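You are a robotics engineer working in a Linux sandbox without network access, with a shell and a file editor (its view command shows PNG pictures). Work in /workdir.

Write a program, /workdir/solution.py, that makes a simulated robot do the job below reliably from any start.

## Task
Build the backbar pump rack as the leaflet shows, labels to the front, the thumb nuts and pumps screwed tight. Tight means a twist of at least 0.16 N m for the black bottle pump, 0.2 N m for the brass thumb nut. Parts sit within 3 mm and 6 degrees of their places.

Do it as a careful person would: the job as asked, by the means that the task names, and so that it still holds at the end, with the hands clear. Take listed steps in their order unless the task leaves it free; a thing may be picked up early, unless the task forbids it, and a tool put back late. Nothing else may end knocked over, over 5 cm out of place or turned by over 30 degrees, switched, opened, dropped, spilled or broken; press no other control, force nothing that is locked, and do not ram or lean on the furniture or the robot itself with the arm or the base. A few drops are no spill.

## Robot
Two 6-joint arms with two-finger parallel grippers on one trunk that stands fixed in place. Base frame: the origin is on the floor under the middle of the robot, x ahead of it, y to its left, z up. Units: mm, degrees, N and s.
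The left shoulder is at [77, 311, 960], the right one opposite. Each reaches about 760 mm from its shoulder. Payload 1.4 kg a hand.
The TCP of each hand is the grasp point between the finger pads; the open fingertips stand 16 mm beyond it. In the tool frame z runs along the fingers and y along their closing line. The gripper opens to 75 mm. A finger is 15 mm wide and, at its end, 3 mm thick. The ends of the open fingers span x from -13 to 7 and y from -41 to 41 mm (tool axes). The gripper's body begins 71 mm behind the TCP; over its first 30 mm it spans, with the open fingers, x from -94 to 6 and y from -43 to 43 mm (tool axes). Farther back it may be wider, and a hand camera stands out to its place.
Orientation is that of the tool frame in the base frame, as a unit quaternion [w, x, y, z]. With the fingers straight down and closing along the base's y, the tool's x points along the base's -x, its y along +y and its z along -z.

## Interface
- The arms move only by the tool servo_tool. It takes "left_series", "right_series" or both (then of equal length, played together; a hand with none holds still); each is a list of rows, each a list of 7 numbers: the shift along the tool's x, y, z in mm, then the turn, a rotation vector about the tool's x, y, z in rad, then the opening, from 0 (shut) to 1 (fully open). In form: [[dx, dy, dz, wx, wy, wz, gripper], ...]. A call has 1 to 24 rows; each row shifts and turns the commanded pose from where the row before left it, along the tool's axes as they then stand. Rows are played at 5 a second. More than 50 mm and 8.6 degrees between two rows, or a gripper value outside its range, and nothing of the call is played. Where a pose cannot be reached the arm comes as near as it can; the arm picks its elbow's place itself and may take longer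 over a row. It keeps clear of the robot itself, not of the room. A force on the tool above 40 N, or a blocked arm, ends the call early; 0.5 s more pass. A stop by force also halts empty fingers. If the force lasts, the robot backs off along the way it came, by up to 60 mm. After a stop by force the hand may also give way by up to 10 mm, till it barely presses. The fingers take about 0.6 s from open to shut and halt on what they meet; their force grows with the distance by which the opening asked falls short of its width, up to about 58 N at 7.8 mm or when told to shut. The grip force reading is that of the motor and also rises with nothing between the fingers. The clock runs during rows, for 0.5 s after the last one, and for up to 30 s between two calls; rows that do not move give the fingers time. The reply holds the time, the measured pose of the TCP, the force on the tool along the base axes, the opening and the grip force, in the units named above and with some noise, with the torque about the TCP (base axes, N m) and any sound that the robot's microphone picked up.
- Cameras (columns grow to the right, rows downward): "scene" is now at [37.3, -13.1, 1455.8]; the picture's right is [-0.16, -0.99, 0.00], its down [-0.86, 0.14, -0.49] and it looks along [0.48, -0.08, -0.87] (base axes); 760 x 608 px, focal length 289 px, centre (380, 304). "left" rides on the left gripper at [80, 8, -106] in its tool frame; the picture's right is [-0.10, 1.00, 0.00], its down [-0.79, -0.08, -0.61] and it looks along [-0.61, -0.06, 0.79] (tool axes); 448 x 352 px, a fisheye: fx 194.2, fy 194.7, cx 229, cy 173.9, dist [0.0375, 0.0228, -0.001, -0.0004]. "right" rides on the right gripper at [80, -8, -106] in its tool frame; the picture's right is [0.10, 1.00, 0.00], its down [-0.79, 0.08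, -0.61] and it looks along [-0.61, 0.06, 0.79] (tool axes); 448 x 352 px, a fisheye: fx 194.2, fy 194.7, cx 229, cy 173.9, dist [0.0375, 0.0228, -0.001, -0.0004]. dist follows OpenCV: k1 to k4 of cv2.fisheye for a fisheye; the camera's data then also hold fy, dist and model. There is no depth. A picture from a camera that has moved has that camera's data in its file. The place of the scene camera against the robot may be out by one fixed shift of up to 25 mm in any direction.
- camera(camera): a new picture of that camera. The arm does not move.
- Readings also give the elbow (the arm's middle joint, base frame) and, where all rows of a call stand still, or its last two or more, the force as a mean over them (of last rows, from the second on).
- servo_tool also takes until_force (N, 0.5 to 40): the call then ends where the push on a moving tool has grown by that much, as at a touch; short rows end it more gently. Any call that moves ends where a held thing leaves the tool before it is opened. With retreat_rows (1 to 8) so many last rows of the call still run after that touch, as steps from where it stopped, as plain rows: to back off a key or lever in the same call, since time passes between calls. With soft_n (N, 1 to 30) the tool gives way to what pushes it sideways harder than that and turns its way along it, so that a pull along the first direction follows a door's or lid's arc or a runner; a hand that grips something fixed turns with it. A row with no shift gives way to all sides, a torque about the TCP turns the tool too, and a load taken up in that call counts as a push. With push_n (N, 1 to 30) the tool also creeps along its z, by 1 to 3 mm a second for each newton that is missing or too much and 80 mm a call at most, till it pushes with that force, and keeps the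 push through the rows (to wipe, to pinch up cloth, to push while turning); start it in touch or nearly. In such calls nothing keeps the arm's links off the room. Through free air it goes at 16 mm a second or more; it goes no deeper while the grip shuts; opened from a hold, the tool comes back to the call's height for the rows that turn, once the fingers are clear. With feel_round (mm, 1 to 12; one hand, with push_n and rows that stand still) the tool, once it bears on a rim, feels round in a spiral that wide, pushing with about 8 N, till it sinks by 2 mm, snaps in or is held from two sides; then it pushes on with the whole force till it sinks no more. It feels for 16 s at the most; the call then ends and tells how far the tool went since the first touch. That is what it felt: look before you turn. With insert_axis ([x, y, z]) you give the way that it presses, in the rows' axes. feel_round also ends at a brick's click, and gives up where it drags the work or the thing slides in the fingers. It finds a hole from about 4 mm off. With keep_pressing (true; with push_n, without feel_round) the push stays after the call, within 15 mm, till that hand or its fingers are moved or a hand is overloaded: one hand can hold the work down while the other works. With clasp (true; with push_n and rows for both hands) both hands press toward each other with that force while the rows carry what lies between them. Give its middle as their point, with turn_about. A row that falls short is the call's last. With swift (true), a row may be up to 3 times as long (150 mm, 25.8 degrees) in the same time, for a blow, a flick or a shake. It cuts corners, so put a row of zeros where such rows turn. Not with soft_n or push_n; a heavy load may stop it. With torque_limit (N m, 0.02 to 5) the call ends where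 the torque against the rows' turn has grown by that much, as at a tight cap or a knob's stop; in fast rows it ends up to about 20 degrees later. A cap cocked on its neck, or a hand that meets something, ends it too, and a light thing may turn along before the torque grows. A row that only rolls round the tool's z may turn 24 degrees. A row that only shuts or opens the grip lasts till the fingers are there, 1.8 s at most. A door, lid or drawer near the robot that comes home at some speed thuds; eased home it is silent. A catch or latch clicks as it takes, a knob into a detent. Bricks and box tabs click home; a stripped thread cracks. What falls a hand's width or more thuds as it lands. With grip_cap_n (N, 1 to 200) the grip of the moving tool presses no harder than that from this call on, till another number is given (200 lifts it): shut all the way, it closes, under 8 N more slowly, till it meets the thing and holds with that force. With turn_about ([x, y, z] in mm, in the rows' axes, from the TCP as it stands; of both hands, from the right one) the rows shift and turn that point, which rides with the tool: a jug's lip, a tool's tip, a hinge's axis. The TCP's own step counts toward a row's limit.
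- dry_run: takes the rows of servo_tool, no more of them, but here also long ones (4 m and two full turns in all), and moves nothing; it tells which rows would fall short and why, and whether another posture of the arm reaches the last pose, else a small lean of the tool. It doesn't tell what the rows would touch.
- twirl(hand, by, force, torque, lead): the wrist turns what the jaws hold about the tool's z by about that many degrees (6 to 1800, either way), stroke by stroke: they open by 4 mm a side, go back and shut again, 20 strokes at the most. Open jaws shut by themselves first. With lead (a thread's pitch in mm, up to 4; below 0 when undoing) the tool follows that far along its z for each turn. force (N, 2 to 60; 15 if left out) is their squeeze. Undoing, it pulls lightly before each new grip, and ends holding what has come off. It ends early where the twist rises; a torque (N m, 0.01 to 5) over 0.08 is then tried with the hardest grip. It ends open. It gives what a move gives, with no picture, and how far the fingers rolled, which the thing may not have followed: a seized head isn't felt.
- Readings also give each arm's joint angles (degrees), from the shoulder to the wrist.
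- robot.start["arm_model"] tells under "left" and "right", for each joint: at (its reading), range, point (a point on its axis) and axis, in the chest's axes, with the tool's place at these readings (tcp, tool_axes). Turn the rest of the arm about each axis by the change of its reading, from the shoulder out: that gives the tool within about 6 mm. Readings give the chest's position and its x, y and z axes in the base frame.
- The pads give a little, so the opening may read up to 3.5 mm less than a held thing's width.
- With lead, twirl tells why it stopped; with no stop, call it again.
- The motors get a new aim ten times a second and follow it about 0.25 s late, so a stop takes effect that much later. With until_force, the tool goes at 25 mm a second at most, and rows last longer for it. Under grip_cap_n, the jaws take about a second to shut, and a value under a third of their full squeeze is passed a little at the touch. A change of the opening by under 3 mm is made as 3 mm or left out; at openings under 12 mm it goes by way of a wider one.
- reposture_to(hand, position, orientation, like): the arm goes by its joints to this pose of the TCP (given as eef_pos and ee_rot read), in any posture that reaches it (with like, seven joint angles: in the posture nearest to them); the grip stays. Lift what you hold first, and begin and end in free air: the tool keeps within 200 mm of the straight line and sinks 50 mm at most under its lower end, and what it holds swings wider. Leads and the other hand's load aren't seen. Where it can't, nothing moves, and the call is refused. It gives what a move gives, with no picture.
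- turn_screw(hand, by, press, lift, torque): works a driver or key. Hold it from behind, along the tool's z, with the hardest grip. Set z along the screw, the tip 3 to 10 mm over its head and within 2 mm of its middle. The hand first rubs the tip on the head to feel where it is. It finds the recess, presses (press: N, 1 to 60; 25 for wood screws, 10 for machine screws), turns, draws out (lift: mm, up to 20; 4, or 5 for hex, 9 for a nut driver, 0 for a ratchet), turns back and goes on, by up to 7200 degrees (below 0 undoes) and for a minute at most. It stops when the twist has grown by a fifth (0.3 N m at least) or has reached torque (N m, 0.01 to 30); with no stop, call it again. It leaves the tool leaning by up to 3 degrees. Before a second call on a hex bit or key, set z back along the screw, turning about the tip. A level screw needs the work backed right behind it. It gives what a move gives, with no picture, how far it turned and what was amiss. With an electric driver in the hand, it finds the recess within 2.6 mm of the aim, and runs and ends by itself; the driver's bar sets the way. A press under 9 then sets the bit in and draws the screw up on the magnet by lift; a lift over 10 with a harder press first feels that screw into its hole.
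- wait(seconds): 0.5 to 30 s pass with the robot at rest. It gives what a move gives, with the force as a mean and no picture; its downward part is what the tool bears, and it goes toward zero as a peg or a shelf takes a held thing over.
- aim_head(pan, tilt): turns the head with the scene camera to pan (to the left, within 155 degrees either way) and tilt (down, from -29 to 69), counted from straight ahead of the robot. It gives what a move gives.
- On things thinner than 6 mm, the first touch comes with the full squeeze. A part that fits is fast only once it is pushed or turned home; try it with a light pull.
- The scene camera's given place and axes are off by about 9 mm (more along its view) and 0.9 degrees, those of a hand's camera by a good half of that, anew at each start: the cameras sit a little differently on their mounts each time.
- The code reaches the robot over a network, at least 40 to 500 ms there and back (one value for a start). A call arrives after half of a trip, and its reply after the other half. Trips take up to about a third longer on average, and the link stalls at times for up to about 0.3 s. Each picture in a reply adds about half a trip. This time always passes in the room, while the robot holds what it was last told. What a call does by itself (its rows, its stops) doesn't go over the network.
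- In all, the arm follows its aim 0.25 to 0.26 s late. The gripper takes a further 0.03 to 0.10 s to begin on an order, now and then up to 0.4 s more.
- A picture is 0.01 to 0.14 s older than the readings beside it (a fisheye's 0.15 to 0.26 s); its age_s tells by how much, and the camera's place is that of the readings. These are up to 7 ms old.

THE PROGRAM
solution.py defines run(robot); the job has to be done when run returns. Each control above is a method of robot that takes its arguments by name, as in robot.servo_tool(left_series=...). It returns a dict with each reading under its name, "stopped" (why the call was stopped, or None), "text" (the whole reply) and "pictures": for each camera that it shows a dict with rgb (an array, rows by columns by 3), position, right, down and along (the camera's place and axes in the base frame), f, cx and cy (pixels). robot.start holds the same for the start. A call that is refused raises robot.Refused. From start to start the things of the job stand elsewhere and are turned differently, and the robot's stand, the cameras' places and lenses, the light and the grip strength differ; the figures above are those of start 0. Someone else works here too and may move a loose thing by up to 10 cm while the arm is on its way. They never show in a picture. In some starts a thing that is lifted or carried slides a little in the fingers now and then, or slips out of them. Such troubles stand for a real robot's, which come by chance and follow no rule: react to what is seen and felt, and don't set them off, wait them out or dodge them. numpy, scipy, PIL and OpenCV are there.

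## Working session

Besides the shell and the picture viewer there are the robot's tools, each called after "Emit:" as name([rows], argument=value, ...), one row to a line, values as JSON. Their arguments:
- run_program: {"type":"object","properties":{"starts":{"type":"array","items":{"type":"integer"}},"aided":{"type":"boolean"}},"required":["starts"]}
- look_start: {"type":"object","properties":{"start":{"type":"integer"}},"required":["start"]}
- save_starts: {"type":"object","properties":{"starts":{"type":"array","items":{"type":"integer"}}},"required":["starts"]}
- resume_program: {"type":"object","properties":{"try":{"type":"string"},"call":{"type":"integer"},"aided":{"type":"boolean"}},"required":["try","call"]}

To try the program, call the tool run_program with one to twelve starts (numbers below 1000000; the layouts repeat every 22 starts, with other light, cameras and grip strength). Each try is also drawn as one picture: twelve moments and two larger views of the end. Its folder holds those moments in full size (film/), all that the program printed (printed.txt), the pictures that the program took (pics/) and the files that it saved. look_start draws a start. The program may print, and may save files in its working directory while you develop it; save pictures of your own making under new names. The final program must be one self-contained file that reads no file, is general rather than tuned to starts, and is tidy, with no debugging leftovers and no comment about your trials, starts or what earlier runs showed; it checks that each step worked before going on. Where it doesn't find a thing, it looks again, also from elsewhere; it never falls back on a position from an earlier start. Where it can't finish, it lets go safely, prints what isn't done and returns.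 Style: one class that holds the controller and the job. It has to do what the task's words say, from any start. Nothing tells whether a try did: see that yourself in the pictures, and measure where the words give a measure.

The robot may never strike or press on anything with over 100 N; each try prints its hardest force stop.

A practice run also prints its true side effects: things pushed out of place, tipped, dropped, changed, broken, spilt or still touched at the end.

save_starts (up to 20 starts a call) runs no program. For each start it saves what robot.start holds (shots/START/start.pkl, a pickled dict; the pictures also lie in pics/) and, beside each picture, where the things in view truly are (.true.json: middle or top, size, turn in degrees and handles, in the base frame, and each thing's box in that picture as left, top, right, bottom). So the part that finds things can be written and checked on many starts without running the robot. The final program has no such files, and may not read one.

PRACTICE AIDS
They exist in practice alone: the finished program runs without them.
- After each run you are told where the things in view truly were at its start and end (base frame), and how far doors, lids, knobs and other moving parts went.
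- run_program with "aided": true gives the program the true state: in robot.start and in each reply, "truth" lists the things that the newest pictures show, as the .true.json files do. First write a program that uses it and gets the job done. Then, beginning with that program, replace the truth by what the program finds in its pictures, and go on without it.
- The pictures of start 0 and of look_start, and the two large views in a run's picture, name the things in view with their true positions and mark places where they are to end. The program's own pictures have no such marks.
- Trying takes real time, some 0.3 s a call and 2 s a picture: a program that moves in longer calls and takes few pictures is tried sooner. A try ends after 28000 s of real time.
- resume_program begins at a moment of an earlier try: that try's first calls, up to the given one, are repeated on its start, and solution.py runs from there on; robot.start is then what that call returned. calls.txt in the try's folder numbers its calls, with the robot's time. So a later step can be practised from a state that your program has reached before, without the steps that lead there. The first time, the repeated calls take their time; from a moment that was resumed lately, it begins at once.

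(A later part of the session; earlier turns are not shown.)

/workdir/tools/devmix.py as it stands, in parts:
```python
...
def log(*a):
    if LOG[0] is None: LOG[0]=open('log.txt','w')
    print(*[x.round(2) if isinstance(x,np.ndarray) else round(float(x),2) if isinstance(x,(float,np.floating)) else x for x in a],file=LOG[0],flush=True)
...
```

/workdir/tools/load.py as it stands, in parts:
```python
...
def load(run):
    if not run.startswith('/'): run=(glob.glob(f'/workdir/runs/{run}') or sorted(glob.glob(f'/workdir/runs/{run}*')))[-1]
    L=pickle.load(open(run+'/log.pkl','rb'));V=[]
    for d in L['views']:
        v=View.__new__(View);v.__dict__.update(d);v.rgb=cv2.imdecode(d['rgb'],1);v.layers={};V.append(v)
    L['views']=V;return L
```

```bash
cd /workdir; for s in 1 3 2 4 7 18; do echo "--- $s"; grep -E "STEP|DONE|TROUBLE|CHEAT|^cpu|touched|stopped|plan " runs/027_start$s/log.txt | cut -c1-170; done
```

```text
--- 1
=== STEP 0 ['purple bottle']
43 77 plan purple bottle left [17.17 10.   80.27] 17.52 40.0
65 141 touched [-0.4  0. ] [ 1.3   0.03 -3.6 ] 
DONE purple bottle [ 0.22 -0.    1.33 -0.06  0.25 -0.3 ] <517 37 809 y-91 t0> <474 -35 801 y-90 t0>
=== STEP 1 ['orange bottle']
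71 148 plan orange bottle left [17.31 10.   52.66] -25.57 40.0
91 189 touched [-0.4  0. ] [ 1.83 -1.   -4.73] 
DONE orange bottle [   0.04   -0.35    0.79    0.37    0.32 -178.98] <517 -36 809 y-90 t0> <474 -35 801 y-90 t0>
=== STEP 2 ['green bottle']
98 197 plan green bottle left [16.6  10.   41.05] 58.17 45.0
122 246 touched [-0.4  0. ] [ -2.25   2.65 -13.  ] 
DONE green bottle [-0.57 -0.02  1.53 -0.39 -0.53  1.19] <517 -107 809 y90 t0> <474 -35 801 y-90 t0>
=== STEP 3 ['keeper']
128 252 plan keeper right [12.15  5.31 34.11] -2.26 40.0
154 308 touched [-0.88  0.  ] [-0.31 -0.21 -4.15] 
157 314 touched [-0.88  0.  ] [-0.8  -0.08 -4.78] 
DONE keeper [  -1.1     0.66    0.1     0.35   -0.21 -179.95] <517 -34 850 y90 t0> <474 -35 801 y-90 t0>
=== STEP 4 ['nut 1', 'nut 2']
164 322 plan nut 2 right [15.04  7.8  32.7 ] -29.99 40.0
189 374 touched [-1.  0.] [-1.15  2.31 -0.56] 
190 377 touched [-1.  0.] [-0.21  4.29 -0.59] 
199 395 touched [-2.5  0. ] [0.37 4.05 1.  ] 
200 398 touched [0.5 0. ] [1.61 5.38 0.98] 
209 415 touched [-1.   0.9] [-0.82  4.23  0.59] 
210 418 touched [-1.  -0.9] [-0.96  4.91  1.09] 
219 436 touched [-1.  0.] [-1.36  2.59  1.37] 
220 438 touched [-2.5  0. ] [-1.26  0.47  1.78] 
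229 456 touched [0.5 0. ] [2.4  4.01 0.13] 
230 458 touched [-1.   0.9] [ 1.02  4.37 -1.02] 
241 481 touched [-1.  -0.9] [1.09 1.49 0.37] 
242 484 touched [-2.5 -0.9] [-1.75 -1.72  0.47] 
251 501 touched [-2.5  0.9] [-2.98  0.13  0.4 ] 
252 504 touched [0.5 0.9] [-1.22  1.77  0.48] 
261 522 touched [ 0.5 -0.9] [ 0.56  2.61 -1.03] 
264 529 touched [-4.  0.] [-4.45  1.39 -0.38] 
275 552 touched [2. 0.] [2.48 6.98 0.33] 
276 555 touched [-4.   0.9] [-1.76  0.09  0.41] 
287 577 touched [-4.  -0.9] [-0.96 -2.65 -0.87] 
   [call 342 stopped: stopped in row 5 (left hand): the torque grew by the amount asked; the commanded pose is now the measured one ['stopped in row 5 (left hand): the to
   [call 348 stopped: stopped in row 9 (left hand): the torque grew by the amount asked; the commanded pose is now the measured one ['stopped in row 9 (left hand): the to
   [call 352 stopped: stopped in row 5 (left hand): the torque grew by the amount asked; the commanded pose is now the measured one ['stopped in row 5 (left hand): the to
   [call 355 stopped: stopped in row 3 (left hand): the torque grew by the amount asked; the commanded pose is now the measured one ['stopped in row 3 (left hand): the to
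DONE nut 2 [ -0.12   0.03   0.06   0.12  -0.36 -74.91] <517 88 859 y-64 t0> <474 -35 801 y-90 t0>
=== STEP 5 ['nut 1']
358 795 plan nut 1 right [14.79  7.89 30.5 ] -52.5 40.0
384 848 touched [-1.  0.] [2.66 1.4  0.48] 
385 851 touched [-1.  0.] [1.57 0.18 0.58] 
388 857 touched [-2.5  0. ] [-2.35 -1.14 -2.5 ] 
   [call 436 stopped: stopped in row 12 (right hand): the held thing left the tool; the commanded pose is now the measured one ['stopped in row 12 (right hand): the held 
   [call 443 stopped: stopped in row 5 (right hand): the torque grew by the amount asked; the commanded pose is now the measured one ['stopped in row 5 (right hand): the 
   [call 447 stopped: stopped in row 5 (right hand): the torque grew by the amount asked; the commanded pose is now the measured one ['stopped in row 5 (right hand): the 
   [call 452 stopped: stopped in row 14 (right hand): the held thing left the tool; the commanded pose is now the measured one ['stopped in row 14 (right hand): the held 
   [call 459 stopped: stopped in row 5 (right hand): the torque grew by the amount asked; the commanded pose is now the measured one ['stopped in row 5 (right hand): the 
   [call 464 stopped: stopped in row 13 (right hand): the held thing left the tool; the commanded pose is now the measured one ['stopped in row 13 (right hand): the held 
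   [call 467 stopped: stopped in row 14 (right hand): the held thing left the tool; the commanded pose is now the measured one ['stopped in row 14 (right hand): the held 
   [call 470 stopped: stopped in row 14 (right hand): the held thing left the tool; the commanded pose is now the measured one ['stopped in row 14 (right hand): the held 
   [call 472 stopped: stopped in row 5 (right hand): the torque grew by the amount asked; the commanded pose is now the measured one ['stopped in row 5 (right hand): the 
   [call 478 stopped: stopped in row 13 (right hand): the held thing left the tool; the commanded pose is now the measured one ['stopped in row 13 (right hand): the held 
   [call 483 stopped: stopped in row 7 (right hand): the torque grew by the amount asked; the commanded pose is now the measured one ['stopped in row 7 (right hand): the 
   [call 485 stopped: stopped in row 11 (right hand): the torque grew by the amount asked; the commanded pose is now the measured one ['stopped in row 11 (right hand): th
DONE nut 1 [ -0.37   0.08   0.93  -0.3   -0.58 -29.22] <518 -158 859 y167 t0> <475 -35 801 y-90 t0>
cpu 40.8 robot 1173.1 calls 490 rss 218 wall 2264.35
--- 3
=== STEP 0 ['purple bottle']
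43 90 plan purple bottle left [13.71 10.   21.07] 29.6 60.0
61 155 touched [-0.4  0. ] [-0.03 -1.03 -1.57] 
63 160 touched [-0.4  0. ] [ 1.61 -0.91 -2.45] 
DONE purple bottle [-0.23  0.02  1.85 -0.24 -0.26  1.17] <568 87 809 y-90 t0> <524 15 801 y-90 t0>
=== STEP 1 ['orange bottle']
71 172 plan orange bottle left [16.97 10.   31.79] 54.02 40.0
91 223 touched [-0.4  0. ] [ 0.67 -0.11 -0.58] 
92 226 touched [-0.4  0. ] [-0.04  0.49 -3.85] 
DONE orange bottle [-0.13 -0.06  1.66 -0.02 -0.34  0.08] <567 14 809 y90 t0> <524 15 801 y-90 t0>
=== STEP 2 ['green bottle']
100 238 plan green bottle left [9.54 8.22 8.19] 48.72 45.0
122 290 touched [-0.4  0. ] [ 0.2  -5.75 -0.67] 
123 293 touched [-0.4  0. ] [ 0.59 -2.56 -0.65] 
132 314 touched [-2.65  0.  ] [-1.82 -1.81 -1.22] 
134 319 touched [1.85 0.  ] [ 0.58 -2.52 -0.19] 
TROUBLE the green bottle is not in the fingers as it was ['<567 -55 831 y82 t1>']
=== STEP 3 ['keeper']
141 330 plan keeper right [ 8.75  5.27 32.51] -5.08 55.0
169 400 touched [-0.88  0.  ] [ 0.42 -0.42  0.8 ] 
170 403 touched [-0.88  0.  ] [-0.69 -0.17 -1.92] 
TROUBLE the keeper is not in the fingers as it was ['<566 10 882 y90 t7>']
=== STEP 4 ['nut 1', 'nut 2']
179 418 plan nut 1 left [15.24  7.93 42.33] -52.5 40.0
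   [call 185 stopped: None ["left hand out of reach, approached as far as the arm can: row 19 (row 19: the arm would meet the robot's body; short by 1.0 mm and 3.0 degree
206 486 touched [-1.  0.] [10.56 -4.84  3.27] 
207 490 touched [-1.  0.] [10.64 -4.12  5.69] 
216 508 touched [-2.5  0. ] [-0.72 -0.98 -0.93] 
217 512 touched [0.5 0. ] [ 2.79 -1.41 -0.06] 
222 523 touched [-1.   0.9] [-1.24 -0.8  -2.81] 
   [call 229 stopped: None ["left hand out of reach, approached as far as the arm can: row 13 (row 13: the arm can't take that pose from this posture; short by 9.0 mm and
   [call 230 stopped: None ["left hand out of reach, approached as far as the arm can: row 1 (row 1: the arm can't take that pose from this posture; short by 9.0 mm and 5
   [call 232 stopped: None ["left hand out of reach, approached as far as the arm can: row 1 (row 1: the arm can't take that pose from this posture; short by 12.0 mm and 
   [call 233 stopped: None ["left hand out of reach, approached as far as the arm can: row 1 (row 1: the arm can't take that pose from this posture; short by 14.0 mm and 
   [call 234 stopped: None ["left hand out of reach, approached as far as the arm can: row 1 (row 1: the arm can't take that pose from this posture; short by 14.0 mm and 
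   [call 235 stopped: None ["left hand out of reach, approached as far as the arm can: row 1 (row 1: the arm can't take that pose from this posture; short by 14.0 mm and 
   [call 237 stopped: None ["left hand out of reach, approached as far as the arm can: row 1 (row 1: the arm can't take that pose from this posture; short by 8.0 mm and 1
   [call 238 stopped: None ["left hand out of reach, approached as far as the arm can: row 1 (row 1: the arm can't take that pose from this posture; short by 8.0 mm and 6
   [call 239 stopped: None ["left hand out of reach, approached as far as the arm can: row 1 (row 1: the arm can't take that pose from this posture; short by 12.0 mm and 
   [call 240 stopped: None ["left hand out of reach, approached as far as the arm can: row 1 (row 1: the arm can't take that pose from this posture; short by 12.0 mm and 
   [call 242 stopped: None ['left hand out of reach, approached as far as the arm can: row 1 (row 1: joint 4 at its end (1 is at the shoulder); short by 4.0 mm and 4.0 de
   [call 243 stopped: None ['left hand out of reach, approached as far as the arm can: row 2 (row 2: joint 4 at its end (1 is at the shoulder); short by 3.0 mm and 8.0 de
   [call 244 stopped: None ['left hand out of reach, approached as far as the arm can: row 2 (row 2: joint 4 at its end (1 is at the shoulder); short by 6.0 mm and 7.0 de
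   [call 245 stopped: None ['left hand out of reach, approached as far as the arm can: row 1 (row 1: joint 4 at its end (1 is at the shoulder); short by 19.0 mm and 7.0 d
   [call 246 stopped: None ['left hand out of reach, approached as far as the arm can: row 1 (row 1: joint 4 at its end (1 is at the shoulder); short by 19.0 mm and 6.0 d
   [call 247 stopped: None ['left hand out of reach, approached as far as the arm can: row 1 (row 1: joint 4 at its end (1 is at the shoulder); short by 17.0 mm and 6.0 d
   [call 248 stopped: None ['left hand out of reach, approached as far as the arm can: row 1 (row 1: joint 4 at its end (1 is at the shoulder); short by 20.0 mm and 7.0 d
   [call 249 stopped: None ['left hand out of reach, approached as far as the arm can: row 2 (row 2: joint 4 at its end (1 is at the shoulder); short by 9.0 mm and 16.0 d
   [call 251 stopped: None ['left hand out of reach, approached as far as the arm can: row 1 (row 1: joint 4 at its end (1 is at the shoulder); short by 30.0 mm and 3.0 d
   [call 253 stopped: None ['left hand out of reach, approached as far as the arm can: row 1 (row 1: joint 4 at its end (1 is at the shoulder); short by 33.0 mm and 4.0 d
   [call 254 stopped: None ['left hand out of reach, approached as far as the arm can: row 1 (row 1: joint 4 at its end (1 is at the shoulder); short by 31.0 mm and 3.0 d
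   [call 256 stopped: None ['left hand out of reach, approached as far as the arm can: row 1 (row 1: joint 4 at its end (1 is at the shoulder); short by 37.0 mm and 5.0 d
   [call 257 stopped: None ['left hand out of reach, approached as far as the arm can: row 1 (row 1: joint 4 at its end (1 is at the shoulder); short by 8.0 mm and 15.0 d
   [call 258 stopped: None ['left hand out of reach, approached as far as the arm can: row 1 (row 1: joint 4 at its end (1 is at the shoulder); short by 35.0 mm and 4.0 d
   [call 260 stopped: None ['left hand out of reach, approached as far as the arm can: row 1 (row 1: joint 4 at its end (1 is at the shoulder); short by 13.0 mm and 2.0 d
   [call 262 stopped: None ['left hand out of reach, approached as far as the arm can: row 1 (row 1: joint 4 at its end (1 is at the shoulder); short by 20.0 mm and 3.0 d
   [call 264 stopped: None ['left hand out of reach, approached as far as the arm can: row 1 (row 1: joint 4 at its end (1 is at the shoulder); short by 10.0 mm and 2.0 d
   [call 265 stopped: None ['left hand out of reach, approached as far as the arm can: row 3 (row 3: joint 4, 6 at its end (1 is at the shoulder); short by 24.0 mm and 24
TROUBLE the left arm can't reach that far ['<562 140 865 y46 t0>', '<377 -360 746 y-100 t0>']
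=== STEP 5 ['nut 1', 'nut 2']
267 588 plan nut 1 left [16.5  10.   37.53] -18.28 55.0
   [call 268 stopped: None ['left hand out of reach, approached as far as the arm can: row 1 (row 1: joint 4, 6 at its end (1 is at the shoulder); short by 22.0 mm and 7.
   [call 270 stopped: None ['left hand out of reach, approached as far as the arm can: row 1 (row 1: joint 4, 6 at its end (1 is at the shoulder); short by 13.0 mm and 7.
   [call 273 stopped: None ['left hand out of reach, approached as far as the arm can: row 5 (row 5: joint 4 at its end (1 is at the shoulder); short by 9.0 mm and 8.0 de
   [call 276 stopped: None ['left hand out of reach, approached as far as the arm can: row 2 (row 2: joint 4 at its end (1 is at the shoulder); short by 15.0 mm and 8.0 d
   [call 279 stopped: None ['left hand out of reach, approached as far as the arm can: row 6 (row 6: joint 4 at its end (1 is at the shoulder); short by 4.0 mm and 2.0 de
   [call 281 stopped: None ['left hand out of reach, approached as far as the arm can: row 1 (row 1: joint 4 at its end (1 is at the shoulder); short by 5.0 mm and 3.0 de
TROUBLE the fingers missed the nut 1 ['<562 140 865 y46 t0>', '<377 -360 746 y-100 t0>']
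   [call 290 stopped: None ['left hand out of reach, approached as far as the arm can: row 11 (row 11: joint 4 at its end (1 is at the shoulder); short by 7.0 mm and 0.0 
   [call 291 stopped: None ['left hand out of reach, approached as far as the arm can: row 1 (row 1: joint 4 at its end (1 is at the shoulder); short by 9.0 mm and 7.0 de
cpu 33.8 robot 644.1 calls 292 rss 179 wall 985.13
--- 2
=== STEP 0 ['purple bottle']
43 78 plan purple bottle left [12.49 10.   29.28] -39.87 70.0
64 146 touched [-0.4  0. ] [1.1  1.96 1.27] 
65 148 touched [-0.4  0. ] [-1.    2.42  0.24] 
68 155 touched [-2.65  0.  ] [ 0.54 -2.62  2.7 ] 
69 158 touched [1.85 0.  ] [2.36 1.66 0.67] 
72 164 touched [-0.4   1.35] [-1.68  3.13  0.12] 
73 167 touched [-0.4  -1.35] [0.14 1.52 1.06] 
80 180 touched [-0.4  0. ] [0.43 2.76 0.52] 
81 183 touched [-2.65  0.  ] [-0.26  2.51  0.78] 
90 200 touched [1.85 0.  ] [-0.26  4.54  1.62] 
91 202 touched [-0.4   1.35] [-0.75  4.18  1.35] 
100 219 touched [-0.4  -1.35] [-3.43  3.31  0.25] 
101 222 touched [-2.65 -1.35] [-4.04  3.43 -0.22] 
111 241 touched [-2.65  1.35] [-2.94  2.16  0.56] 
112 244 touched [1.85 1.35] [-2.02  4.79  0.97] 
121 261 touched [ 1.85 -1.35] [-2.14  5.11  0.51] 
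122 264 touched [-4.9  0. ] [-2.05  3.68  0.96] 
131 281 touched [4.1 0. ] [1.19 7.45 1.57] 
132 284 touched [-4.9   1.35] [-1.13  3.19  0.88] 
141 300 touched [-4.9  -1.35] [-2.69  7.25  2.92] 
142 303 touched [ 4.1  -1.35] [3.81 7.44 1.25] 
151 320 touched [4.1  1.35] [0.23 7.02 0.18] 
153 324 touched [-0.4 -2.7] [-0.33  5.24  0.31] 
163 343 touched [-0.4  2.7] [-4.56  9.23  3.81] 
164 346 touched [-2.65 -2.7 ] [-3.45  8.36  3.04] 
173 362 touched [-2.65  2.7 ] [-1.31  4.33  5.44] 
174 365 touched [ 1.85 -2.7 ] [3.06 5.46 4.27] 
TROUBLE the purple bottle is not in the fingers as it was ['<568 87 831 y-83 t5>']
=== STEP 1 ['orange bottle']
181 374 plan orange bottle left [17.34 10.   40.08] 3.97 40.0
205 422 touched [-0.4  0. ] [-0.24  0.37 -6.88] 
DONE orange bottle [ 0.29  0.13  3.34 -0.   -0.08  0.5 ] <567 15 809 y89 t0> <524 15 801 y-90 t0>
=== STEP 2 ['green bottle']
212 431 plan green bottle left [16.81 10.   37.98] -14.65 50.0
236 478 touched [-0.4  0. ] [2.34 0.22 0.92] 
237 481 touched [-0.4  0. ] [ 1.76  0.91 -0.71] 
240 488 touched [-2.65  0.  ] [-0.23 -1.27 -0.59] 
241 491 touched [1.85 0.  ] [ 1.1  -4.03  2.1 ] 
250 507 touched [-0.4   1.35] [2.28 0.49 0.83] 
251 510 touched [-0.4  -1.35] [ 2.58 -3.19  3.95] 
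258 522 touched [-0.4  0. ] [ 0.71 -1.    2.03] 
259 525 touched [-2.65  0.  ] [-0.08 -2.25  3.59] 
266 538 touched [1.85 0.  ] [ 2.89 -3.14  4.96] 
267 540 touched [-0.4   1.35] [ 2.33 -1.72  5.1 ] 
276 556 touched [-0.4  -1.35] [ 0.17 -4.8   4.62] 
277 559 touched [-2.65 -1.35] [-0.64 -3.41  4.18] 
286 575 touched [-2.65  1.35] [ 1.51 -3.5   8.04] 
287 577 touched [1.85 1.35] [ 5.48 -3.9   6.85] 
296 593 touched [ 1.85 -1.35] [ 2.42 -7.54  4.72] 
297 596 touched [-4.9  0. ] [-2.79 -4.3   6.94] 
306 612 touched [4.1 0. ] [ 5.39 -4.87  9.21] 
307 614 touched [-4.9   1.35] [-0.36 -2.13  9.81] 
316 630 touched [-4.9  -1.35] [-3.13 -4.08  9.07] 
317 632 touched [ 4.1  -1.35] [ 5.38 -6.73  9.05] 
326 648 touched [4.1  1.35] [ 6.25 -2.59  8.65] 
327 650 touched [-0.4 -2.7] [ 3.2  -5.2   7.38] 
336 666 touched [-0.4  2.7] [ 3.43 -1.77 10.51] 
337 668 touched [-2.65 -2.7 ] [ 0.59 -4.71  7.27] 
346 683 touched [-2.65  2.7 ] [ 0.88 -0.77 11.29] 
347 686 touched [ 1.85 -2.7 ] [ 4.67 -4.94 12.18] 
356 702 touched [1.85 2.7 ] [ 4.19 -2.59 11.77] 
TROUBLE the green bottle doesn't go in ['<569 -57 839 y88 t3>']
=== STEP 6 ['pump 1', 'pump 2', 'pump 3']
361 707 plan pump 3 left [15.56  8.72 46.24] -7.77 50.0
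389 769 touched [-0.76  0.  ] [ 0.42 -0.57 -0.08] 
390 772 touched [-0.76  0.  ] [ 1.33 -0.55  0.13] 
395 782 touched [-2.56  0.  ] [-0.85  0.2  -0.68] 
396 785 touched [1.04 0.  ] [ 0.65 -0.08 -4.33] 
407 805 touched [-0.76  1.08] [ 9.77 -5.23 14.85] 
408 808 touched [-0.76 -1.08] [11.72 -6.45 12.36] 
417 824 touched [-0.76  0.  ] [ 9.93 -2.   11.5 ] 
418 827 touched [-2.56  0.  ] [ 8.53 -2.22 11.82] 
TROUBLE the pump 3 is not in the fingers as it was ['<504 298 816 y-90 t0>', '<579 298 816 y-90 t0>', '<554 16 862 y-86 t18>']
cpu 34.63 robot 842.6 calls 427 rss 220 wall 1520.78
--- 4
=== STEP 9 ['pan']
43 72 plan pan right [10.18  3.18 46.99] 0.86 40.0
67 140 touched [-0.16  0.  ] [ 3.24 -0.14 -0.69] 
68 143 touched [-0.16  0.  ] [ 2.85  0.13 -1.07] 
73 152 touched [-2.71  0.  ] [ 1.75 -2.39 -0.76] 
74 155 touched [2.39 0.  ] [ 3.61  1.16 -0.25] 
81 167 touched [-0.16  1.53] [ 1.63  0.36 -0.67] 
82 170 touched [-0.16 -1.53] [ 1.45 -0.66 -2.43] 
91 184 touched [-0.16  0.  ] [ 2.04 -1.31 -2.73] 
DONE pan [-0.49 -0.13  0.06  0.33 -0.04 -0.03] <502 64 756 y90 t0> <524 65 801 y-90 t0>
=== STEP 10 ['grate']
97 190 plan grate right [17.1  10.   76.01] -42.85 40.0
117 231 touched [-0.16  0.  ] [ 0.9   1.21 -1.53] 
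120 237 touched [-0.16  0.  ] [ 0.83  0.69 -4.39] 
DONE grate [ 0.53 -0.95  2.42 -0.71  0.31  0.08] <504 65 764 y-91 t0> <502 64 756 y90 t0>
=== STEP 11 ['purple tag']
126 242 plan purple tag left [ 16.44   9.89 115.57] 11.68 30.0
147 286 touched [-1.24  0.  ] [-0.31 -0.89 -3.32] 
DONE purple tag [ 0.07 -0.43  0.54  0.07  0.07  0.14] <459 136 766 y-90 t0> <524 65 801 y-90 t0>
=== STEP 12 ['orange tag']
153 291 plan orange tag right [17.13 10.   71.94] 11.68 40.0
175 334 touched [-1.24  0.  ] [-1.05  0.4  -3.82] 
DONE orange tag [-0.16  0.25 -1.04 -0.18 -0.07  0.03] <459 65 766 y-89 t0> <524 65 801 y-90 t0>
=== STEP 13 ['green tag']
181 340 plan green tag right [ 16.7    9.7  113.41] 11.68 45.0
206 387 touched [-1.24  0.  ] [ 0.02  0.38 -1.07] 
207 390 touched [-1.24  0.  ] [-0.27  0.37 -2.34] 
DONE green tag [-0.06 -0.32 -0.89  0.11  0.03  0.16] <459 -8 766 y-90 t0> <524 65 801 y-90 t0>
cpu 29.41 robot 403.2 calls 216 rss 171 wall 671.71
--- 7
=== STEP 9 ['pan']
43 70 plan pan right [ 8.78  2.87 37.16] 1.78 45.0
TROUBLE the pan is not where it was ['<617 -223 748 y1 t0>']
CHEAT pan {'name': 'black drip pan', 'centre': [617.0, -223.0, 748.0], 'size': [200.0, 49.0, 16.0], 'yaw': 1.0, 'tilt': 0, 'foot_top_z': [740.0, 756.0]} [   0.59 -265.25 
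50 105 plan pan right [ 9.15  2.99 36.29] 0.85 50.0
TROUBLE the pan is not where it was ['<617 -223 748 y1 t0>']
CHEAT pan {'name': 'black drip pan', 'centre': [617.0, -223.0, 748.0], 'size': [200.0, 49.0, 16.0], 'yaw': 1.0, 'tilt': 0, 'foot_top_z': [740.0, 756.0]} [  52.6  -281.04 
=== STEP 11 ['purple tag']
57 120 plan purple tag left [16.91  9.68 95.71] -13.06 45.0
77 161 touched [-1.24  0.  ] [ 2.23 -1.97  0.95] 
78 164 touched [-1.24  0.  ] [ 2.5  -2.03  0.86] 
83 173 touched [-2.74  0.  ] [-0.43 -2.63 -0.92] 
84 176 touched [0.26 0.  ] [ 1.24 -2.74 -0.6 ] 
91 188 touched [-1.24  0.9 ] [ 1.49 -0.6  -1.02] 
DONE purple tag [-0.1  -0.56 -0.45  0.33  0.05 -0.37] <509 136 766 y-90 t0> <574 65 801 y-90 t0>
=== STEP 12 ['orange tag']
98 196 plan orange tag left [ 17.26  10.   126.76] -13.06 40.0
121 237 touched [-1.24  0.  ] [-0.14 -0.12 -2.24] 
DONE orange tag [-0.08  0.13 -1.29  0.07 -0.03  0.03] <509 65 766 y-90 t0> <574 65 801 y-90 t0>
=== STEP 13 ['green tag']
127 243 plan green tag right [16.73 10.   46.75] 76.94 35.0
154 296 touched [-1.24  0.  ] [ 1.22 -0.05 -4.5 ] 
DONE green tag [-0.04 -0.05 -0.14  0.15  0.05  0.03] <509 -8 766 y-90 t0> None
cpu 25.79 robot 309.4 calls 163 rss 163 wall 460.09
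--- 18
=== STEP 9 ['pan']
43 71 plan pan right [ 10.35   2.08 105.57] 26.07 25.0
65 133 touched [-0.16  0.  ] [ 1.37 -1.53 -3.8 ] 
DONE pan [-0.48  0.26  2.51 -0.39  0.01  0.  ] <472 -378 756 y45 t0> <487 -395 801 y-135 t0>
=== STEP 10 ['grate']
71 139 plan grate right [17.24  9.98 78.31] -54.91 40.0
95 186 touched [-0.16  0.  ] [ 2.94  1.32 -2.01] 
97 190 touched [-0.16  0.  ] [-0.02 -0.18 -2.64] 
DONE grate [ 0.05  1.61  0.35  0.01  0.02 -0.12] <475 -379 764 y-135 t0> <473 -379 756 y45 t0>
=== STEP 11 ['purple tag']
103 197 plan purple tag right [16.35  9.88 95.9 ] -14.19 30.0
125 233 touched [-1.24  0.  ] [-1.06 -0.86 -3.63] 
DONE purple tag [-0.05 -0.1   0.74  0.16  0.02 -0.09] <493 -298 766 y-135 t0> <487 -395 801 y-135 t0>
=== STEP 12 ['orange tag']
131 239 plan orange tag right [16.81 10.   55.98] -14.19 40.0
150 268 touched [-1.24  0.  ] [-3.77  2.89 -1.27] 
DONE orange tag [-0.15  0.15 -1.04 -0.02 -0.05  0.15] <442 -349 766 y-135 t0> <487 -395 801 y-135 t0>
=== STEP 13 ['green tag']
156 274 plan green tag right [16.36  9.9  75.49] -14.19 30.0
179 317 touched [-1.24  0.  ] [ 0.15  1.09 -3.  ] 
DONE green tag [ 0.11  0.28  1.25 -0.1   0.09  0.1 ] <391 -400 766 y-135 t0> <487 -395 801 y-135 t0>
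cpu 29.29 robot 329.9 calls 187 rss 166 wall 536.73
```

```bash
cd /workdir && sed -n '/STEP 0/,/STEP 1/p' runs/027_start2/log.txt | grep -vE "match|MARK" | cut -c1-150 | head -70
```

```text
=== STEP 0 ['purple bottle']
43 78 plan purple bottle left [12.49 10.   29.28] -39.87 70.0
48 111 neared [-1.3  -1.14 -8.9 ]
50 114 neared [ 0.58 -1.41 -5.74]
51 118 neared [-1.05 -0.64 -6.96]
52 121 neared [-0.91 -0.56 -6.88]
53 124 neared [-0.61 -0.05 -7.44]
54 126 closed 22.9 41.0
56 128 in hand purple bottle 0.53 57.27 [ 0.05 -0.22 -1.97  0.01 -2.57 -0.15] [0.35 0.28 0.16 0.24 0.38 0.52] 22.9
59 136 in hand purple bottle 0.51 55.62 [ 0.21 -0.1  -1.79  0.32 -2.64 -0.16] [0.34 0.26 0.17 0.24 0.41 0.54] 22.9
   ERR purple bottle [ 0.3 -2.2  0.5] tilt 2 1.2 az 34 rack [524.0, 15.0, 801.0] -90.0
60 139 rehearsed [ 0.03  1.63 -0.52]
61 139 in hand purple bottle 0.51 55.38 [ 0.1  -0.1  -1.91  0.2  -2.63 -0.12] [0.34 0.26 0.16 0.24 0.39 0.53] 22.9
   ERR purple bottle [ 1.  -3.1  0.6] tilt 2 0.3 az 38 rack [524.0, 15.0, 801.0] -90.0
62 142 rehearsed [-0.01 -0.08 -1.22]
63 142 in hand purple bottle 0.5 54.03 [ 0.11 -0.06 -1.99  0.14 -2.91 -0.1 ] [0.35 0.27 0.16 0.25 0.4  0.53] 22.9
   ERR purple bottle [ 2.  -2.7  0.7] tilt 2 0.2 az 38 rack [524.0, 15.0, 801.0] -90.0
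64 146 touched [-0.4  0. ] [1.1  1.96 1.27] 
65 148 touched [-0.4  0. ] [-1.    2.42  0.24] 
66 152 rehearsed [-0.15 -0.34  0.07]
67 152 in hand purple bottle 0.5 53.96 [ 0.08 -0.08 -1.98  0.23 -3.16 -0.08] [0.34 0.26 0.16 0.24 0.4  0.53] 22.9
   ERR purple bottle [ 2.5 -2.8  0.2] tilt 2 0.2 az 37 rack [524.0, 15.0, 801.0] -90.0
68 155 touched [-2.65  0.  ] [ 0.54 -2.62  2.7 ] 
69 158 touched [1.85 0.  ] [2.36 1.66 0.67] 
70 161 rehearsed [-0.16 -0.39 -0.25]
71 161 in hand purple bottle 0.53 57.33 [ 0.13 -0.1  -1.92  0.19 -3.03 -0.12] [0.34 0.25 0.16 0.24 0.41 0.52] 22.9
   ERR purple bottle [ 2.1 -3.2  0.6] tilt 2 0.2 az 37 rack [524.0, 15.0, 801.0] -90.0
72 164 touched [-0.4   1.35] [-1.68  3.13  0.12] 
73 167 touched [-0.4  -1.35] [0.14 1.52 1.06] 
74 170 rehearsed [-1.44  0.81 -0.8 ]
75 170 in hand purple bottle 0.5 53.2 [ 0.1  -0.1  -1.98  0.28 -3.27 -0.07] [0.34 0.26 0.17 0.24 0.41 0.53] 22.9
   ERR purple bottle [ 2.6 -2.2  0.4] tilt 2 0.3 az 36 rack [524.0, 15.0, 801.0] -90.0
76 173 rehearsed [-2.66  1.59 -4.49]
77 173 in hand purple bottle 0.54 57.53 [ 0.05 -0.14 -1.99  0.3  -3.24 -0.07] [0.34 0.26 0.16 0.23 0.37 0.53] 22.9
   ERR purple bottle [ 0.8 -2.5  0.4] tilt 2 0.3 az 37 rack [524.0, 15.0, 801.0] -90.0
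78 177 rehearsed [-2.33  2.01 -0.22]
79 177 in hand purple bottle 0.53 56.25 [ 0.07 -0.11 -2.01  0.34 -3.4  -0.02] [0.33 0.26 0.16 0.24 0.38 0.53] 22.9
   ERR purple bottle [-1.4 -2.4 -0.9] tilt 2 0.8 az 35 rack [524.0, 15.0, 801.0] -90.0
80 180 touched [-0.4  0. ] [0.43 2.76 0.52] 
81 183 touched [-2.65  0.  ] [-0.26  2.51  0.78] 
82 186 rehearsed [-2.37  2.19 -2.5 ]
83 186 in hand purple bottle 0.53 56.39 [ 0.04 -0.15 -2.08  0.3  -3.45 -0.01] [0.33 0.26 0.16 0.24 0.39 0.53] 22.9
   ERR purple bottle [ 1.4 -2.4 -0.4] tilt 2 0.6 az 36 rack [524.0, 15.0, 801.0] -90.0
84 190 rehearsed [-1.77  2.39 -3.41]
85 190 in hand purple bottle 0.51 55.03 [ 0.07 -0.1  -2.    0.28 -3.33 -0.05] [0.34 0.26 0.16 0.24 0.38 0.53] 22.9
   ERR purple bottle [ 1.5 -2.3 -0. ] tilt 2 0.3 az 37 rack [524.0, 15.0, 801.0] -90.0
86 193 rehearsed [-3.57  1.85 -3.13]
87 193 in hand purple bottle 0.56 59.68 [ 0.06 -0.13 -2.06  0.33 -3.41 -0.01] [0.33 0.26 0.16 0.24 0.38 0.53] 22.9
   ERR purple bottle [ 2.4 -2.6  0.5] tilt 2 0.8 az 35 rack [524.0, 15.0, 801.0] -90.0
88 196 rehearsed [-2.59  3.11 -3.21]
89 196 in hand purple bottle 0.51 55.04 [ 0.05 -0.14 -2.01  0.32 -3.39 -0.03] [0.34 0.26 0.16 0.24 0.39 0.53] 22.9
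   ERR purple bottle [ 1.8 -2.3  0.3] tilt 2 0.4 az 37 rack [524.0, 15.0, 801.0] -90.0
90 200 touched [1.85 0.  ] [-0.26  4.54  1.62] 
91 202 touched [-0.4   1.35] [-0.75  4.18  1.35] 
92 206 rehearsed [-2.91  3.16 -2.8 ]
93 206 in hand purple bottle 0.54 57.55 [ 0.09 -0.15 -1.98  0.34 -3.35 -0.01] [0.33 0.26 0.16 0.24 0.38 0.53] 22.9
   ERR purple bottle [-0.9 -1.8 -1.2] tilt 2 0.9 az 35 rack [524.0, 15.0, 801.0] -90.0
94 209 rehearsed [-2.93  2.75 -1.64]
95 209 in hand purple bottle 0.53 56.32 [ 0.07 -0.11 -2.07  0.21 -3.66  0.02] [0.33 0.25 0.16 0.24 0.39 0.53] 22.9
   ERR purple bottle [ 1.7 -2.4  0.1] tilt 2 0.8 az 37 rack [524.0, 15.0, 801.0] -90.0
96 212 rehearsed [-3.52  4.06 -4.93]
97 212 in hand purple bottle 0.53 57.03 [ 0.09 -0.17 -1.94  0.23 -3.39 -0.07] [0.34 0.26 0.16 0.24 0.4  0.53] 22.9
   ERR purple bottle [ 2.4 -2.9 -0.5] tilt 3 0.7 az 37 rack [524.0, 15.0, 801.0] -90.0
98 216 rehearsed [-5.57  3.37 -4.12]
99 216 in hand purple bottle 0.53 56.2 [ 0.1  -0.13 -1.99  0.29 -3.46 -0.01] [0.33 0.26 0.16 0.24 0.41 0.53] 22.9
   ERR purple bottle [ 3.2 -2.4 -0.4] tilt 2 1.3 az 34 rack [524.0, 15.0, 801.0] -90.0
100 219 touched [-0.4  -1.35] [-3.43  3.31  0.25] 
101 222 touched [-2.65 -1.35] [-4.04  3.43 -0.22] 
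102 224 lowered 14.08 [ 2.03 -5.35 21.36 -1.3   0.42  0.49] [-0.45  1.66  0.13 -0.15 -1.81  1.3 ]
103 227 rehearsed [-3.12  2.57 -2.85]
```

```bash
cd /workdir && sed -n '/STEP 4/,/STEP 5/p' runs/027_start1/log.txt | grep -E "rehearsed|touched|ERR|neared" | cut -c1-150 | head -60
```

```text
171 341 neared [-0.97 -0.79 -1.41]
173 344 neared [-1.29 -1.   -1.69]
174 347 neared [-0.58  0.07  0.15]
   ERR nut 2 [ 0.9 -0.6  0.2] tilt 0 0.2 az 60 rack [474.0, -35.0, 801.0] -90.0
181 360 rehearsed [ 1.3  -0.88 -5.69]
   ERR nut 2 [ 1.2  0.7 -0.1] tilt 1 0.5 az 59 rack [474.0, -35.0, 801.0] -90.0
183 364 rehearsed [-0.91  2.17 -3.8 ]
   ERR nut 2 [0.5 0.5 0.2] tilt 0 0.6 az 60 rack [474.0, -35.0, 801.0] -90.0
185 367 rehearsed [-0.57  1.95 -5.92]
   ERR nut 2 [ 0.6  0.5 -0.2] tilt 0 0.2 az 60 rack [474.0, -35.0, 801.0] -90.0
187 371 rehearsed [-0.86  1.47 -4.96]
   ERR nut 2 [ 1.4  0.5 -0.7] tilt 1 0.2 az 60 rack [474.0, -35.0, 801.0] -90.0
MARK nut 2 rehearsed call 188
189 374 touched [-1.  0.] [-1.15  2.31 -0.56] 
190 377 touched [-1.  0.] [-0.21  4.29 -0.59] 
191 380 rehearsed [-1.37  2.45 -5.29]
   ERR nut 2 [ 1.   0.8 -0.6] tilt 1 0.1 az 60 rack [474.0, -35.0, 801.0] -90.0
193 384 rehearsed [-1.31  0.75 -3.66]
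   ERR nut 2 [0.9 0.5 0.1] tilt 1 0.7 az 60 rack [474.0, -35.0, 801.0] -90.0
195 388 rehearsed [-3.57  2.13 -5.25]
   ERR nut 2 [ 0.8  0.7 -0.5] tilt 0 0.4 az 60 rack [474.0, -35.0, 801.0] -90.0
197 392 rehearsed [-4.57  0.14 -3.19]
   ERR nut 2 [1.5 0.7 0.2] tilt 1 1.0 az 60 rack [474.0, -35.0, 801.0] -90.0
199 395 touched [-2.5  0. ] [0.37 4.05 1.  ] 
200 398 touched [0.5 0. ] [1.61 5.38 0.98] 
201 401 rehearsed [-2.76  1.17 -4.43]
   ERR nut 2 [0.9 0.6 0.2] tilt 1 0.5 az 60 rack [474.0, -35.0, 801.0] -90.0
203 405 rehearsed [-2.1   1.73 -1.58]
   ERR nut 2 [ 0.5  0.6 -0.3] tilt 1 0.6 az 60 rack [474.0, -35.0, 801.0] -90.0
205 408 rehearsed [-1.82  1.25 -4.52]
   ERR nut 2 [ 0.6  0.6 -0.6] tilt 1 0.4 az 60 rack [474.0, -35.0, 801.0] -90.0
207 412 rehearsed [-1.29  1.64 -4.71]
   ERR nut 2 [ 0.8  0.8 -0.5] tilt 1 0.1 az 60 rack [474.0, -35.0, 801.0] -90.0
209 415 touched [-1.   0.9] [-0.82  4.23  0.59] 
210 418 touched [-1.  -0.9] [-0.96  4.91  1.09] 
211 421 rehearsed [-3.55  1.57 -2.54]
   ERR nut 2 [ 0.7  0.9 -0.1] tilt 1 0.6 az 60 rack [474.0, -35.0, 801.0] -90.0
213 425 rehearsed [-1.92  2.73 -4.14]
   ERR nut 2 [ 0.9  1.1 -0.8] tilt 1 0.4 az 60 rack [474.0, -35.0, 801.0] -90.0
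215 429 rehearsed [-2.34  0.47 -6.48]
   ERR nut 2 [ 0.2  0.8 -0.2] tilt 1 0.2 az 60 rack [474.0, -35.0, 801.0] -90.0
217 432 rehearsed [-3.33  1.57 -1.92]
   ERR nut 2 [ 0.5  0.5 -0.1] tilt 1 0.3 az 61 rack [474.0, -35.0, 801.0] -90.0
219 436 touched [-1.  0.] [-1.36  2.59  1.37] 
220 438 touched [-2.5  0. ] [-1.26  0.47  1.78] 
221 442 rehearsed [-0.99  2.13 -0.21]
   ERR nut 2 [ 1.6  0.6 -0.8] tilt 1 0.4 az 60 rack [474.0, -35.0, 801.0] -90.0
223 445 rehearsed [-1.92  2.07 -3.41]
   ERR nut 2 [0.7 0.6 0.2] tilt 1 0.4 az 60 rack [474.0, -35.0, 801.0] -90.0
225 449 rehearsed [-1.49  1.29 -5.69]
   ERR nut 2 [ 0.4  0.9 -0.5] tilt 0 0.3 az 60 rack [474.0, -35.0, 801.0] -90.0
227 452 rehearsed [-2.74  0.18 -3.59]
   ERR nut 2 [ 0.5  1.1 -0.1] tilt 1 0.7 az 60 rack [474.0, -35.0, 801.0] -90.0
229 456 touched [0.5 0. ] [2.4  4.01 0.13] 
230 458 touched [-1.   0.9] [ 1.02  4.37 -1.02] 
233 467 rehearsed [-3.16  2.03 -5.59]
   ERR nut 2 [1.1 0.6 0.5] tilt 2 1.2 az 60 rack [474.0, -35.0, 801.0] -90.0
235 470 rehearsed [-1.51  1.97 -4.94]
   ERR nut 2 [ 1.1  1.  -0.4] tilt 1 0.4 az 61 rack [474.0, -35.0, 801.0] -90.0
237 474 rehearsed [-1.34  2.2  -3.81]
```

```bash
cd /workdir/tools && cat > fr3.py <<'E'
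import pickle,sys
from lib import *
np.set_printoptions(precision=2,suppress=True,linewidth=200,floatmode='fixed',sign=' ')
L=pickle.load(open(f'/workdir/runs/{sys.argv[1]}/log.pkl','rb'))
a,b=map(int,sys.argv[2:4])
for n,hand,read,trail,run,side,free,band,path,joints,held in L['drives']:
    if a<=n<=b:
        print(n,hand[0],'F' if free else 'c',len(path),'err',joints-path[-1],'trail',trail,'lead',band[:,0]+side*band[:,1],'last5',path[-1]-path[max(-6,-len(path))])
print(read);print(band.T)
E
python3 fr3.py 027_start2 48 53; python3 fr3.py 027_start2 60 98;  python3 fr3.py 027_start1 181 207
```

```text
48 l F 13 err [ 0.10  0.72  0.19 -0.21  0.14  0.10] trail [ 0.25  0.40  0.05  0.11  0.47  0.33] lead [ 0.35  1.11  0.24 -0.10  0.61  0.43] last5 [ 0.38 -0.39  2.77 -2.70  2.16  0.99]
50 l F 12 err [ 0.09  0.92 -0.53 -0.29 -0.14  0.21] trail [ 0.19  0.19  0.65  0.33  0.65  0.15] lead [ 0.28  1.11  0.12  0.04  0.51  0.36] last5 [ 0.38 -0.33  2.67 -2.67  2.16  1.00]
51 l F 13 err [ 0.02  0.76 -0.31  0.29 -0.12 -0.23] trail [ 0.21  0.46  0.75 -0.07  0.72  0.46] lead [ 0.23  1.11  0.44  0.22  0.60  0.23] last5 [ 0.38 -0.33  2.67 -2.67  2.16  1.00]
52 l F 13 err [-0.05  0.79 -0.04 -0.44 -0.40  0.18] trail [ 0.27  0.41  0.68  0.49  1.07  0.19] lead [ 0.21  1.11  0.63  0.04  0.67  0.37] last5 [ 0.38 -0.33  2.67 -2.67  2.16  1.00]
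53 l F 13 err [-0.04  0.68  0.39 -1.00 -0.14  0.16] trail [ 0.29  0.55  0.27  1.32  1.05  0.11] lead [ 0.24  1.11  0.66  0.31  0.91  0.26] last5 [ 0.38 -0.33  2.67 -2.67  2.16  1.00]
[-59.79  -0.50  87.06  76.88  88.69   0.92]
[[ 0.12 -0.46  0.26  0.01  0.13  0.13]
 [ 0.22  0.76  0.61  0.51  0.53  0.38]]
60 l F 10 err [ 0.00  0.20 -0.12  0.24  0.46  0.29] trail [ 0.23  0.88 -0.16 -0.14  0.72  0.42] lead [ 0.23  1.08 -0.28  0.10  1.18  0.70] last5 [ 0.44  2.37 -2.01  2.51  1.94  3.30]
62 l F 12 err [ 0.03  0.14  0.06 -0.11  0.09  0.18] trail [ 0.20  0.81 -0.34  0.06  0.79  0.33] lead [ 0.23  0.95 -0.28 -0.06  0.88  0.52] last5 [ 0.44  2.37 -2.01  2.47  1.95  3.26]
64 l c 11 err [-0.03 -0.35 -0.18  0.21  0.72 -0.17] trail [ 0.24  1.22 -0.10 -0.19  0.11  0.57] lead [ 0.21  0.86 -0.28  0.01  0.83  0.40] last5 [ 0.44  2.39 -2.07  2.48  1.96  3.23]
65 l c 11 err [ 0.03 -0.45  0.10  0.21  0.51 -0.58] trail [ 0.18  1.31 -0.37 -0.19  0.31  0.98] lead [ 0.21  0.86 -0.28  0.01  0.83  0.40] last5 [ 0.44  2.39 -2.07  2.48  1.96  3.23]
66 l F 13 err [ 0.06  0.09 -0.19  0.24  0.08  0.09] trail [ 0.15  0.77 -0.03 -0.22  0.74  0.31] lead [ 0.21  0.86 -0.28  0.01  0.83  0.40] last5 [ 0.43  2.38 -2.03  2.50  1.95  3.28]
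68 l c 10 err [ 0.05 -0.50 -0.23 -0.04  0.44 -0.04] trail [ 0.12  1.30 -0.05 -0.09  0.34  0.39] lead [ 0.17  0.81 -0.29 -0.14  0.77  0.34] last5 [ 0.43  2.39 -2.08  2.50  1.96  3.24]
69 l c 11 err [ 0.01 -0.50  0.08  0.08  0.37  0.08] trail [ 0.16  1.31 -0.38 -0.21  0.40  0.27] lead [ 0.17  0.81 -0.30 -0.14  0.77  0.34] last5 [ 0.44  2.36 -2.01  2.35  1.98  3.13]
70 l F 13 err [ 0.06 -0.10  0.36 -0.58  0.00 -0.28] trail [ 0.11  0.90 -0.64  0.45  0.78  0.62] lead [ 0.17  0.81 -0.28 -0.14  0.77  0.34] last5 [ 0.44  2.35 -1.95  2.35  1.98  3.18]
72 l c 10 err [ 0.10 -0.43  0.19  0.04  0.68 -0.45] trail [ 0.03  1.30 -0.47  0.21  0.10  0.98] lead [ 0.13  0.87 -0.29  0.24  0.77  0.52] last5 [ 0.44  2.38 -2.04  2.43  1.97  3.20]
73 l c 11 err [ 0.04 -0.67  0.49 -0.29  0.64 -0.62] trail [ 0.09  1.54 -0.71  0.53  0.14  1.15] lead [ 0.13  0.87 -0.28  0.24  0.77  0.52] last5 [ 0.43  2.39 -2.08  2.47  1.97  3.21]
74 l F 12 err [ 0.03 -0.25  0.70 -0.66 -0.10 -0.50] trail [ 0.10  1.12 -0.98  0.91  0.88  1.02] lead [ 0.13  0.87 -0.28  0.24  0.77  0.52] last5 [ 0.44  2.36 -1.99  2.40  1.97  3.20]
76 l F 12 err [-0.02  0.20  0.37  0.49 -0.02  0.85] trail [ 0.13  0.84 -0.59  0.18  0.86 -0.01] lead [ 0.11  1.03 -0.28  0.67  0.84  0.85] last5 [ 0.43  2.36 -2.00  2.41  1.97  3.20]
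78 l F 12 err [-0.03 -0.29  0.45  0.00 -0.16 -0.53] trail [ 0.15  1.19 -0.72  0.37  1.02  0.86] lead [ 0.12  0.91 -0.28  0.37  0.85  0.32] last5 [ 0.43  2.38 -2.03  2.49  1.96  3.26]
80 l c 10 err [-0.10 -0.61  0.47 -0.29  0.59 -0.21] trail [ 0.24  1.69 -0.78  0.67  0.37  0.86] lead [ 0.14  1.08 -0.31  0.37  0.95  0.65] last5 [ 0.43  2.43 -2.16  2.67  1.95  3.35]
81 l c 11 err [-0.03 -0.33  0.24 -0.33  1.30 -0.06] trail [ 0.17  1.41 -0.49  0.71 -0.35  0.71] lead [ 0.14  1.08 -0.31  0.37  0.95  0.65] last5 [ 0.43  2.44 -2.19  2.75  1.94  3.42]
82 l F 13 err [ 0.00  0.08  0.30  0.24  0.09  0.08] trail [ 0.14  1.00 -0.52  0.13  0.86  0.57] lead [ 0.14  1.08 -0.28  0.37  0.95  0.65] last5 [ 0.43  2.39 -2.05  2.53  1.96  3.29]
84 l F 12 err [-0.04  0.07  0.66 -0.42  0.11 -0.00] trail [ 0.18  0.96 -0.91  0.64  0.78  0.60] lead [ 0.14  1.03 -0.28  0.22  0.89  0.60] last5 [ 0.44  2.36 -2.00  2.43  1.98  3.21]
86 l F 12 err [ 0.05 -0.07  0.64  0.03 -0.12 -0.12] trail [ 0.11  1.06 -0.86  0.45  0.94  0.73] lead [ 0.17  0.99 -0.28  0.48  0.82  0.60] last5 [ 0.43  2.36 -2.01  2.43  1.97  3.21]
88 l F 12 err [-0.03 -0.01  0.70 -0.06  0.22  0.23] trail [ 0.17  1.04 -0.92  0.52  0.68  0.45] lead [ 0.13  1.03 -0.28  0.46  0.90  0.68] last5 [ 0.43  2.37 -2.02  2.45  1.98  3.22]
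90 l c 11 err [ 0.02 -1.09  1.06 -0.49  0.45 -0.80] trail [ 0.13  2.12 -1.37  0.99  0.32  1.34] lead [ 0.15  1.03 -0.32  0.49  0.76  0.54] last5 [ 0.43  2.40 -2.10  2.51  1.97  3.23]
91 l c 11 err [-0.07 -0.73  0.55 -0.44  0.61 -0.63] trail [ 0.22  1.76 -0.87  0.94  0.16  1.17] lead [ 0.15  1.03 -0.32  0.49  0.76  0.54] last5 [ 0.43  2.41 -2.11  2.57  1.96  3.28]
92 l F 12 err [-0.10 -0.17  0.83 -0.41 -0.21 -0.60] trail [ 0.25  1.20 -1.05  0.90  0.98  1.14] lead [ 0.15  1.03 -0.28  0.49  0.76  0.54] last5 [ 0.43  2.39 -2.08  2.56  1.96  3.30]
94 l F 12 err [-0.11 -0.36  0.82 -0.06 -0.26 -0.16] trail [ 0.33  1.50 -1.10  0.82  1.16  1.08] lead [ 0.22  1.14 -0.28  0.76  0.90  0.93] last5 [ 0.43  2.42 -2.14  2.69  1.94  3.39]
96 l F 12 err [ 0.07  0.06  1.13 -0.33  0.63  0.56] trail [ 0.22  1.30 -1.42  1.13  0.43  0.47] lead [ 0.29  1.36 -0.28  0.80  1.06  1.02] last5 [ 0.43  2.38 -2.06  2.52  1.98  3.26]
98 l F 13 err [ 0.05 -0.00  0.49  0.98 -0.07  0.32] trail [ 0.20  1.32 -0.71  0.02  0.74  0.36] lead [ 0.25  1.32 -0.28  1.00  0.67  0.68] last5 [ 0.43  2.39 -2.07  2.53  1.96  3.27]
[-59.79  -0.50  87.06  76.88  88.69   0.92]
[[ 0.12 -0.46  0.26  0.01  0.13  0.13]
 [ 0.22  0.76  0.61  0.51  0.53  0.38]]
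181 r F 10 err [-0.05  0.74 -0.25 -0.12  0.34  0.15] trail [-0.37 -0.44 -0.45 -0.25 -0.85 -0.38] lead [-0.18  0.37 -0.70 -0.37 -0.52 -0.23] last5 [-0.33 -0.28  3.06 -3.09 -1.51 -1.56]
183 r F 12 err [ 0.20  0.68 -0.50  0.10 -0.03  0.13] trail [ 0.11 -0.34 -0.03 -0.39  0.43  0.20] lead [ 0.25  0.41 -0.54 -0.29  0.39  0.34] last5 [ 0.26 -0.27  2.84 -3.01  1.25  1.70]
185 r F 12 err [ 0.15  0.79 -0.22 -0.29 -0.10  0.11] trail [ 0.10 -0.28 -0.00 -0.06  0.52  0.15] lead [ 0.25  0.46 -0.23 -0.35  0.42  0.25] last5 [ 0.26 -0.24  2.79 -2.98  1.26  1.69]
187 r F 13 err [ 0.18  0.41  0.30 -0.56 -0.01 -0.12] trail [ 0.08  0.07 -0.39  0.39  0.49  0.31] lead [ 0.25  0.44 -0.09 -0.17  0.48  0.19] last5 [ 0.26 -0.26  2.82 -3.00  1.24  1.70]
189 r c 11 err [ 0.16 -0.20 -0.14 -0.16 -0.40  0.02] trail [ 0.18  0.94 -0.13  0.34  0.89  0.24] lead [ 0.25  0.67 -0.27  0.17  0.48  0.26] last5 [ 0.26 -0.14  2.60 -2.91  1.25  1.70]
190 r c 11 err [ 0.21 -0.19  0.12 -0.96 -0.52  0.04] trail [ 0.04  0.93 -0.38  1.14  1.01  0.22] lead [ 0.25  0.67 -0.27  0.17  0.48  0.26] last5 [ 0.26 -0.14  2.60 -2.91  1.25  1.70]
191 r F 13 err [ 0.28  0.39  0.47 -0.82  0.08  0.21] trail [ 0.00  0.15 -0.74  1.00  0.41  0.05] lead [ 0.25  0.49 -0.27  0.17  0.48  0.26] last5 [ 0.26 -0.23  2.76 -2.98  1.25  1.70]
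193 r F 13 err [ 0.27  0.14  0.45 -0.42  0.43  0.02] trail [-0.02  0.42 -1.03  1.12  0.01  0.11] lead [ 0.25  0.50 -0.57  0.70  0.44  0.13] last5 [ 0.26 -0.22  2.75 -2.97  1.25  1.70]
195 r F 13 err [ 0.32  0.35  0.35 -0.21 -0.16  0.11] trail [-0.05  0.23 -1.20  1.18  0.34  0.00] lead [ 0.25  0.52 -0.85  0.96  0.17  0.12] last5 [ 0.26 -0.21  2.73 -2.96  1.26  1.69]
197 r F 13 err [ 0.28  0.35 -0.42  1.17 -0.03 -0.10] trail [ 0.04  0.17 -0.63 -0.08  0.31  0.14] lead [ 0.25  0.52 -1.06  1.09  0.27  0.05] last5 [ 0.26 -0.21  2.74 -2.97  1.25  1.70]
199 r c 11 err [ 0.21  0.10 -0.71 -0.56 -0.61 -0.19] trail [ 0.12  0.56 -0.09  1.06  0.91  0.29] lead [ 0.25  0.71 -0.80  0.48  0.29  0.11] last5 [ 0.16 -0.95  4.45 -4.62  0.96  1.81]
200 r c 11 err [ 0.19 -0.07 -0.47 -0.52 -0.34  0.03] trail [ 0.07  0.66 -0.33  1.01  0.64  0.07] lead [ 0.25  0.64 -0.80  0.48  0.29  0.11] last5 [ 0.26 -0.16  2.64 -2.92  1.25  1.69]
201 r F 13 err [ 0.17  0.25  0.37 -0.19 -0.28  0.01] trail [ 0.08  0.26 -1.17  0.68  0.58  0.09] lead [ 0.25  0.46 -0.80  0.48  0.29  0.11] last5 [ 0.26 -0.24  2.79 -2.99  1.25  1.70]
203 r F 13 err [ 0.22  0.33 -0.41  0.43 -0.12 -0.00] trail [ 0.10  0.14 -0.63  0.19  0.61  0.10] lead [ 0.25  0.46 -1.04  0.61  0.48  0.10] last5 [ 0.26 -0.24  2.80 -2.99  1.25  1.70]
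205 r F 12 err [ 0.23  0.38  0.16 -0.18  0.04 -0.08] trail [ 0.13  0.19 -0.95  0.54  0.52  0.18] lead [ 0.25  0.52 -0.79  0.35  0.56  0.10] last5 [ 0.26 -0.22  2.75 -2.98  1.25  1.70]
207 r F 13 err [ 0.20  0.39  0.27 -0.48 -0.06 -0.10] trail [ 0.07  0.17 -1.16  0.95  0.60  0.25] lead [ 0.25  0.52 -0.89  0.47  0.53  0.15] last5 [ 0.26 -0.22  2.75 -2.97  1.26  1.70]
[-60.53  -1.56  88.07  80.30  88.40   2.76]
[[-0.21 -0.56  0.41 -0.50 -0.17 -0.44]
 [ 0.24  0.68  0.49  0.51  0.56  0.34]]
```

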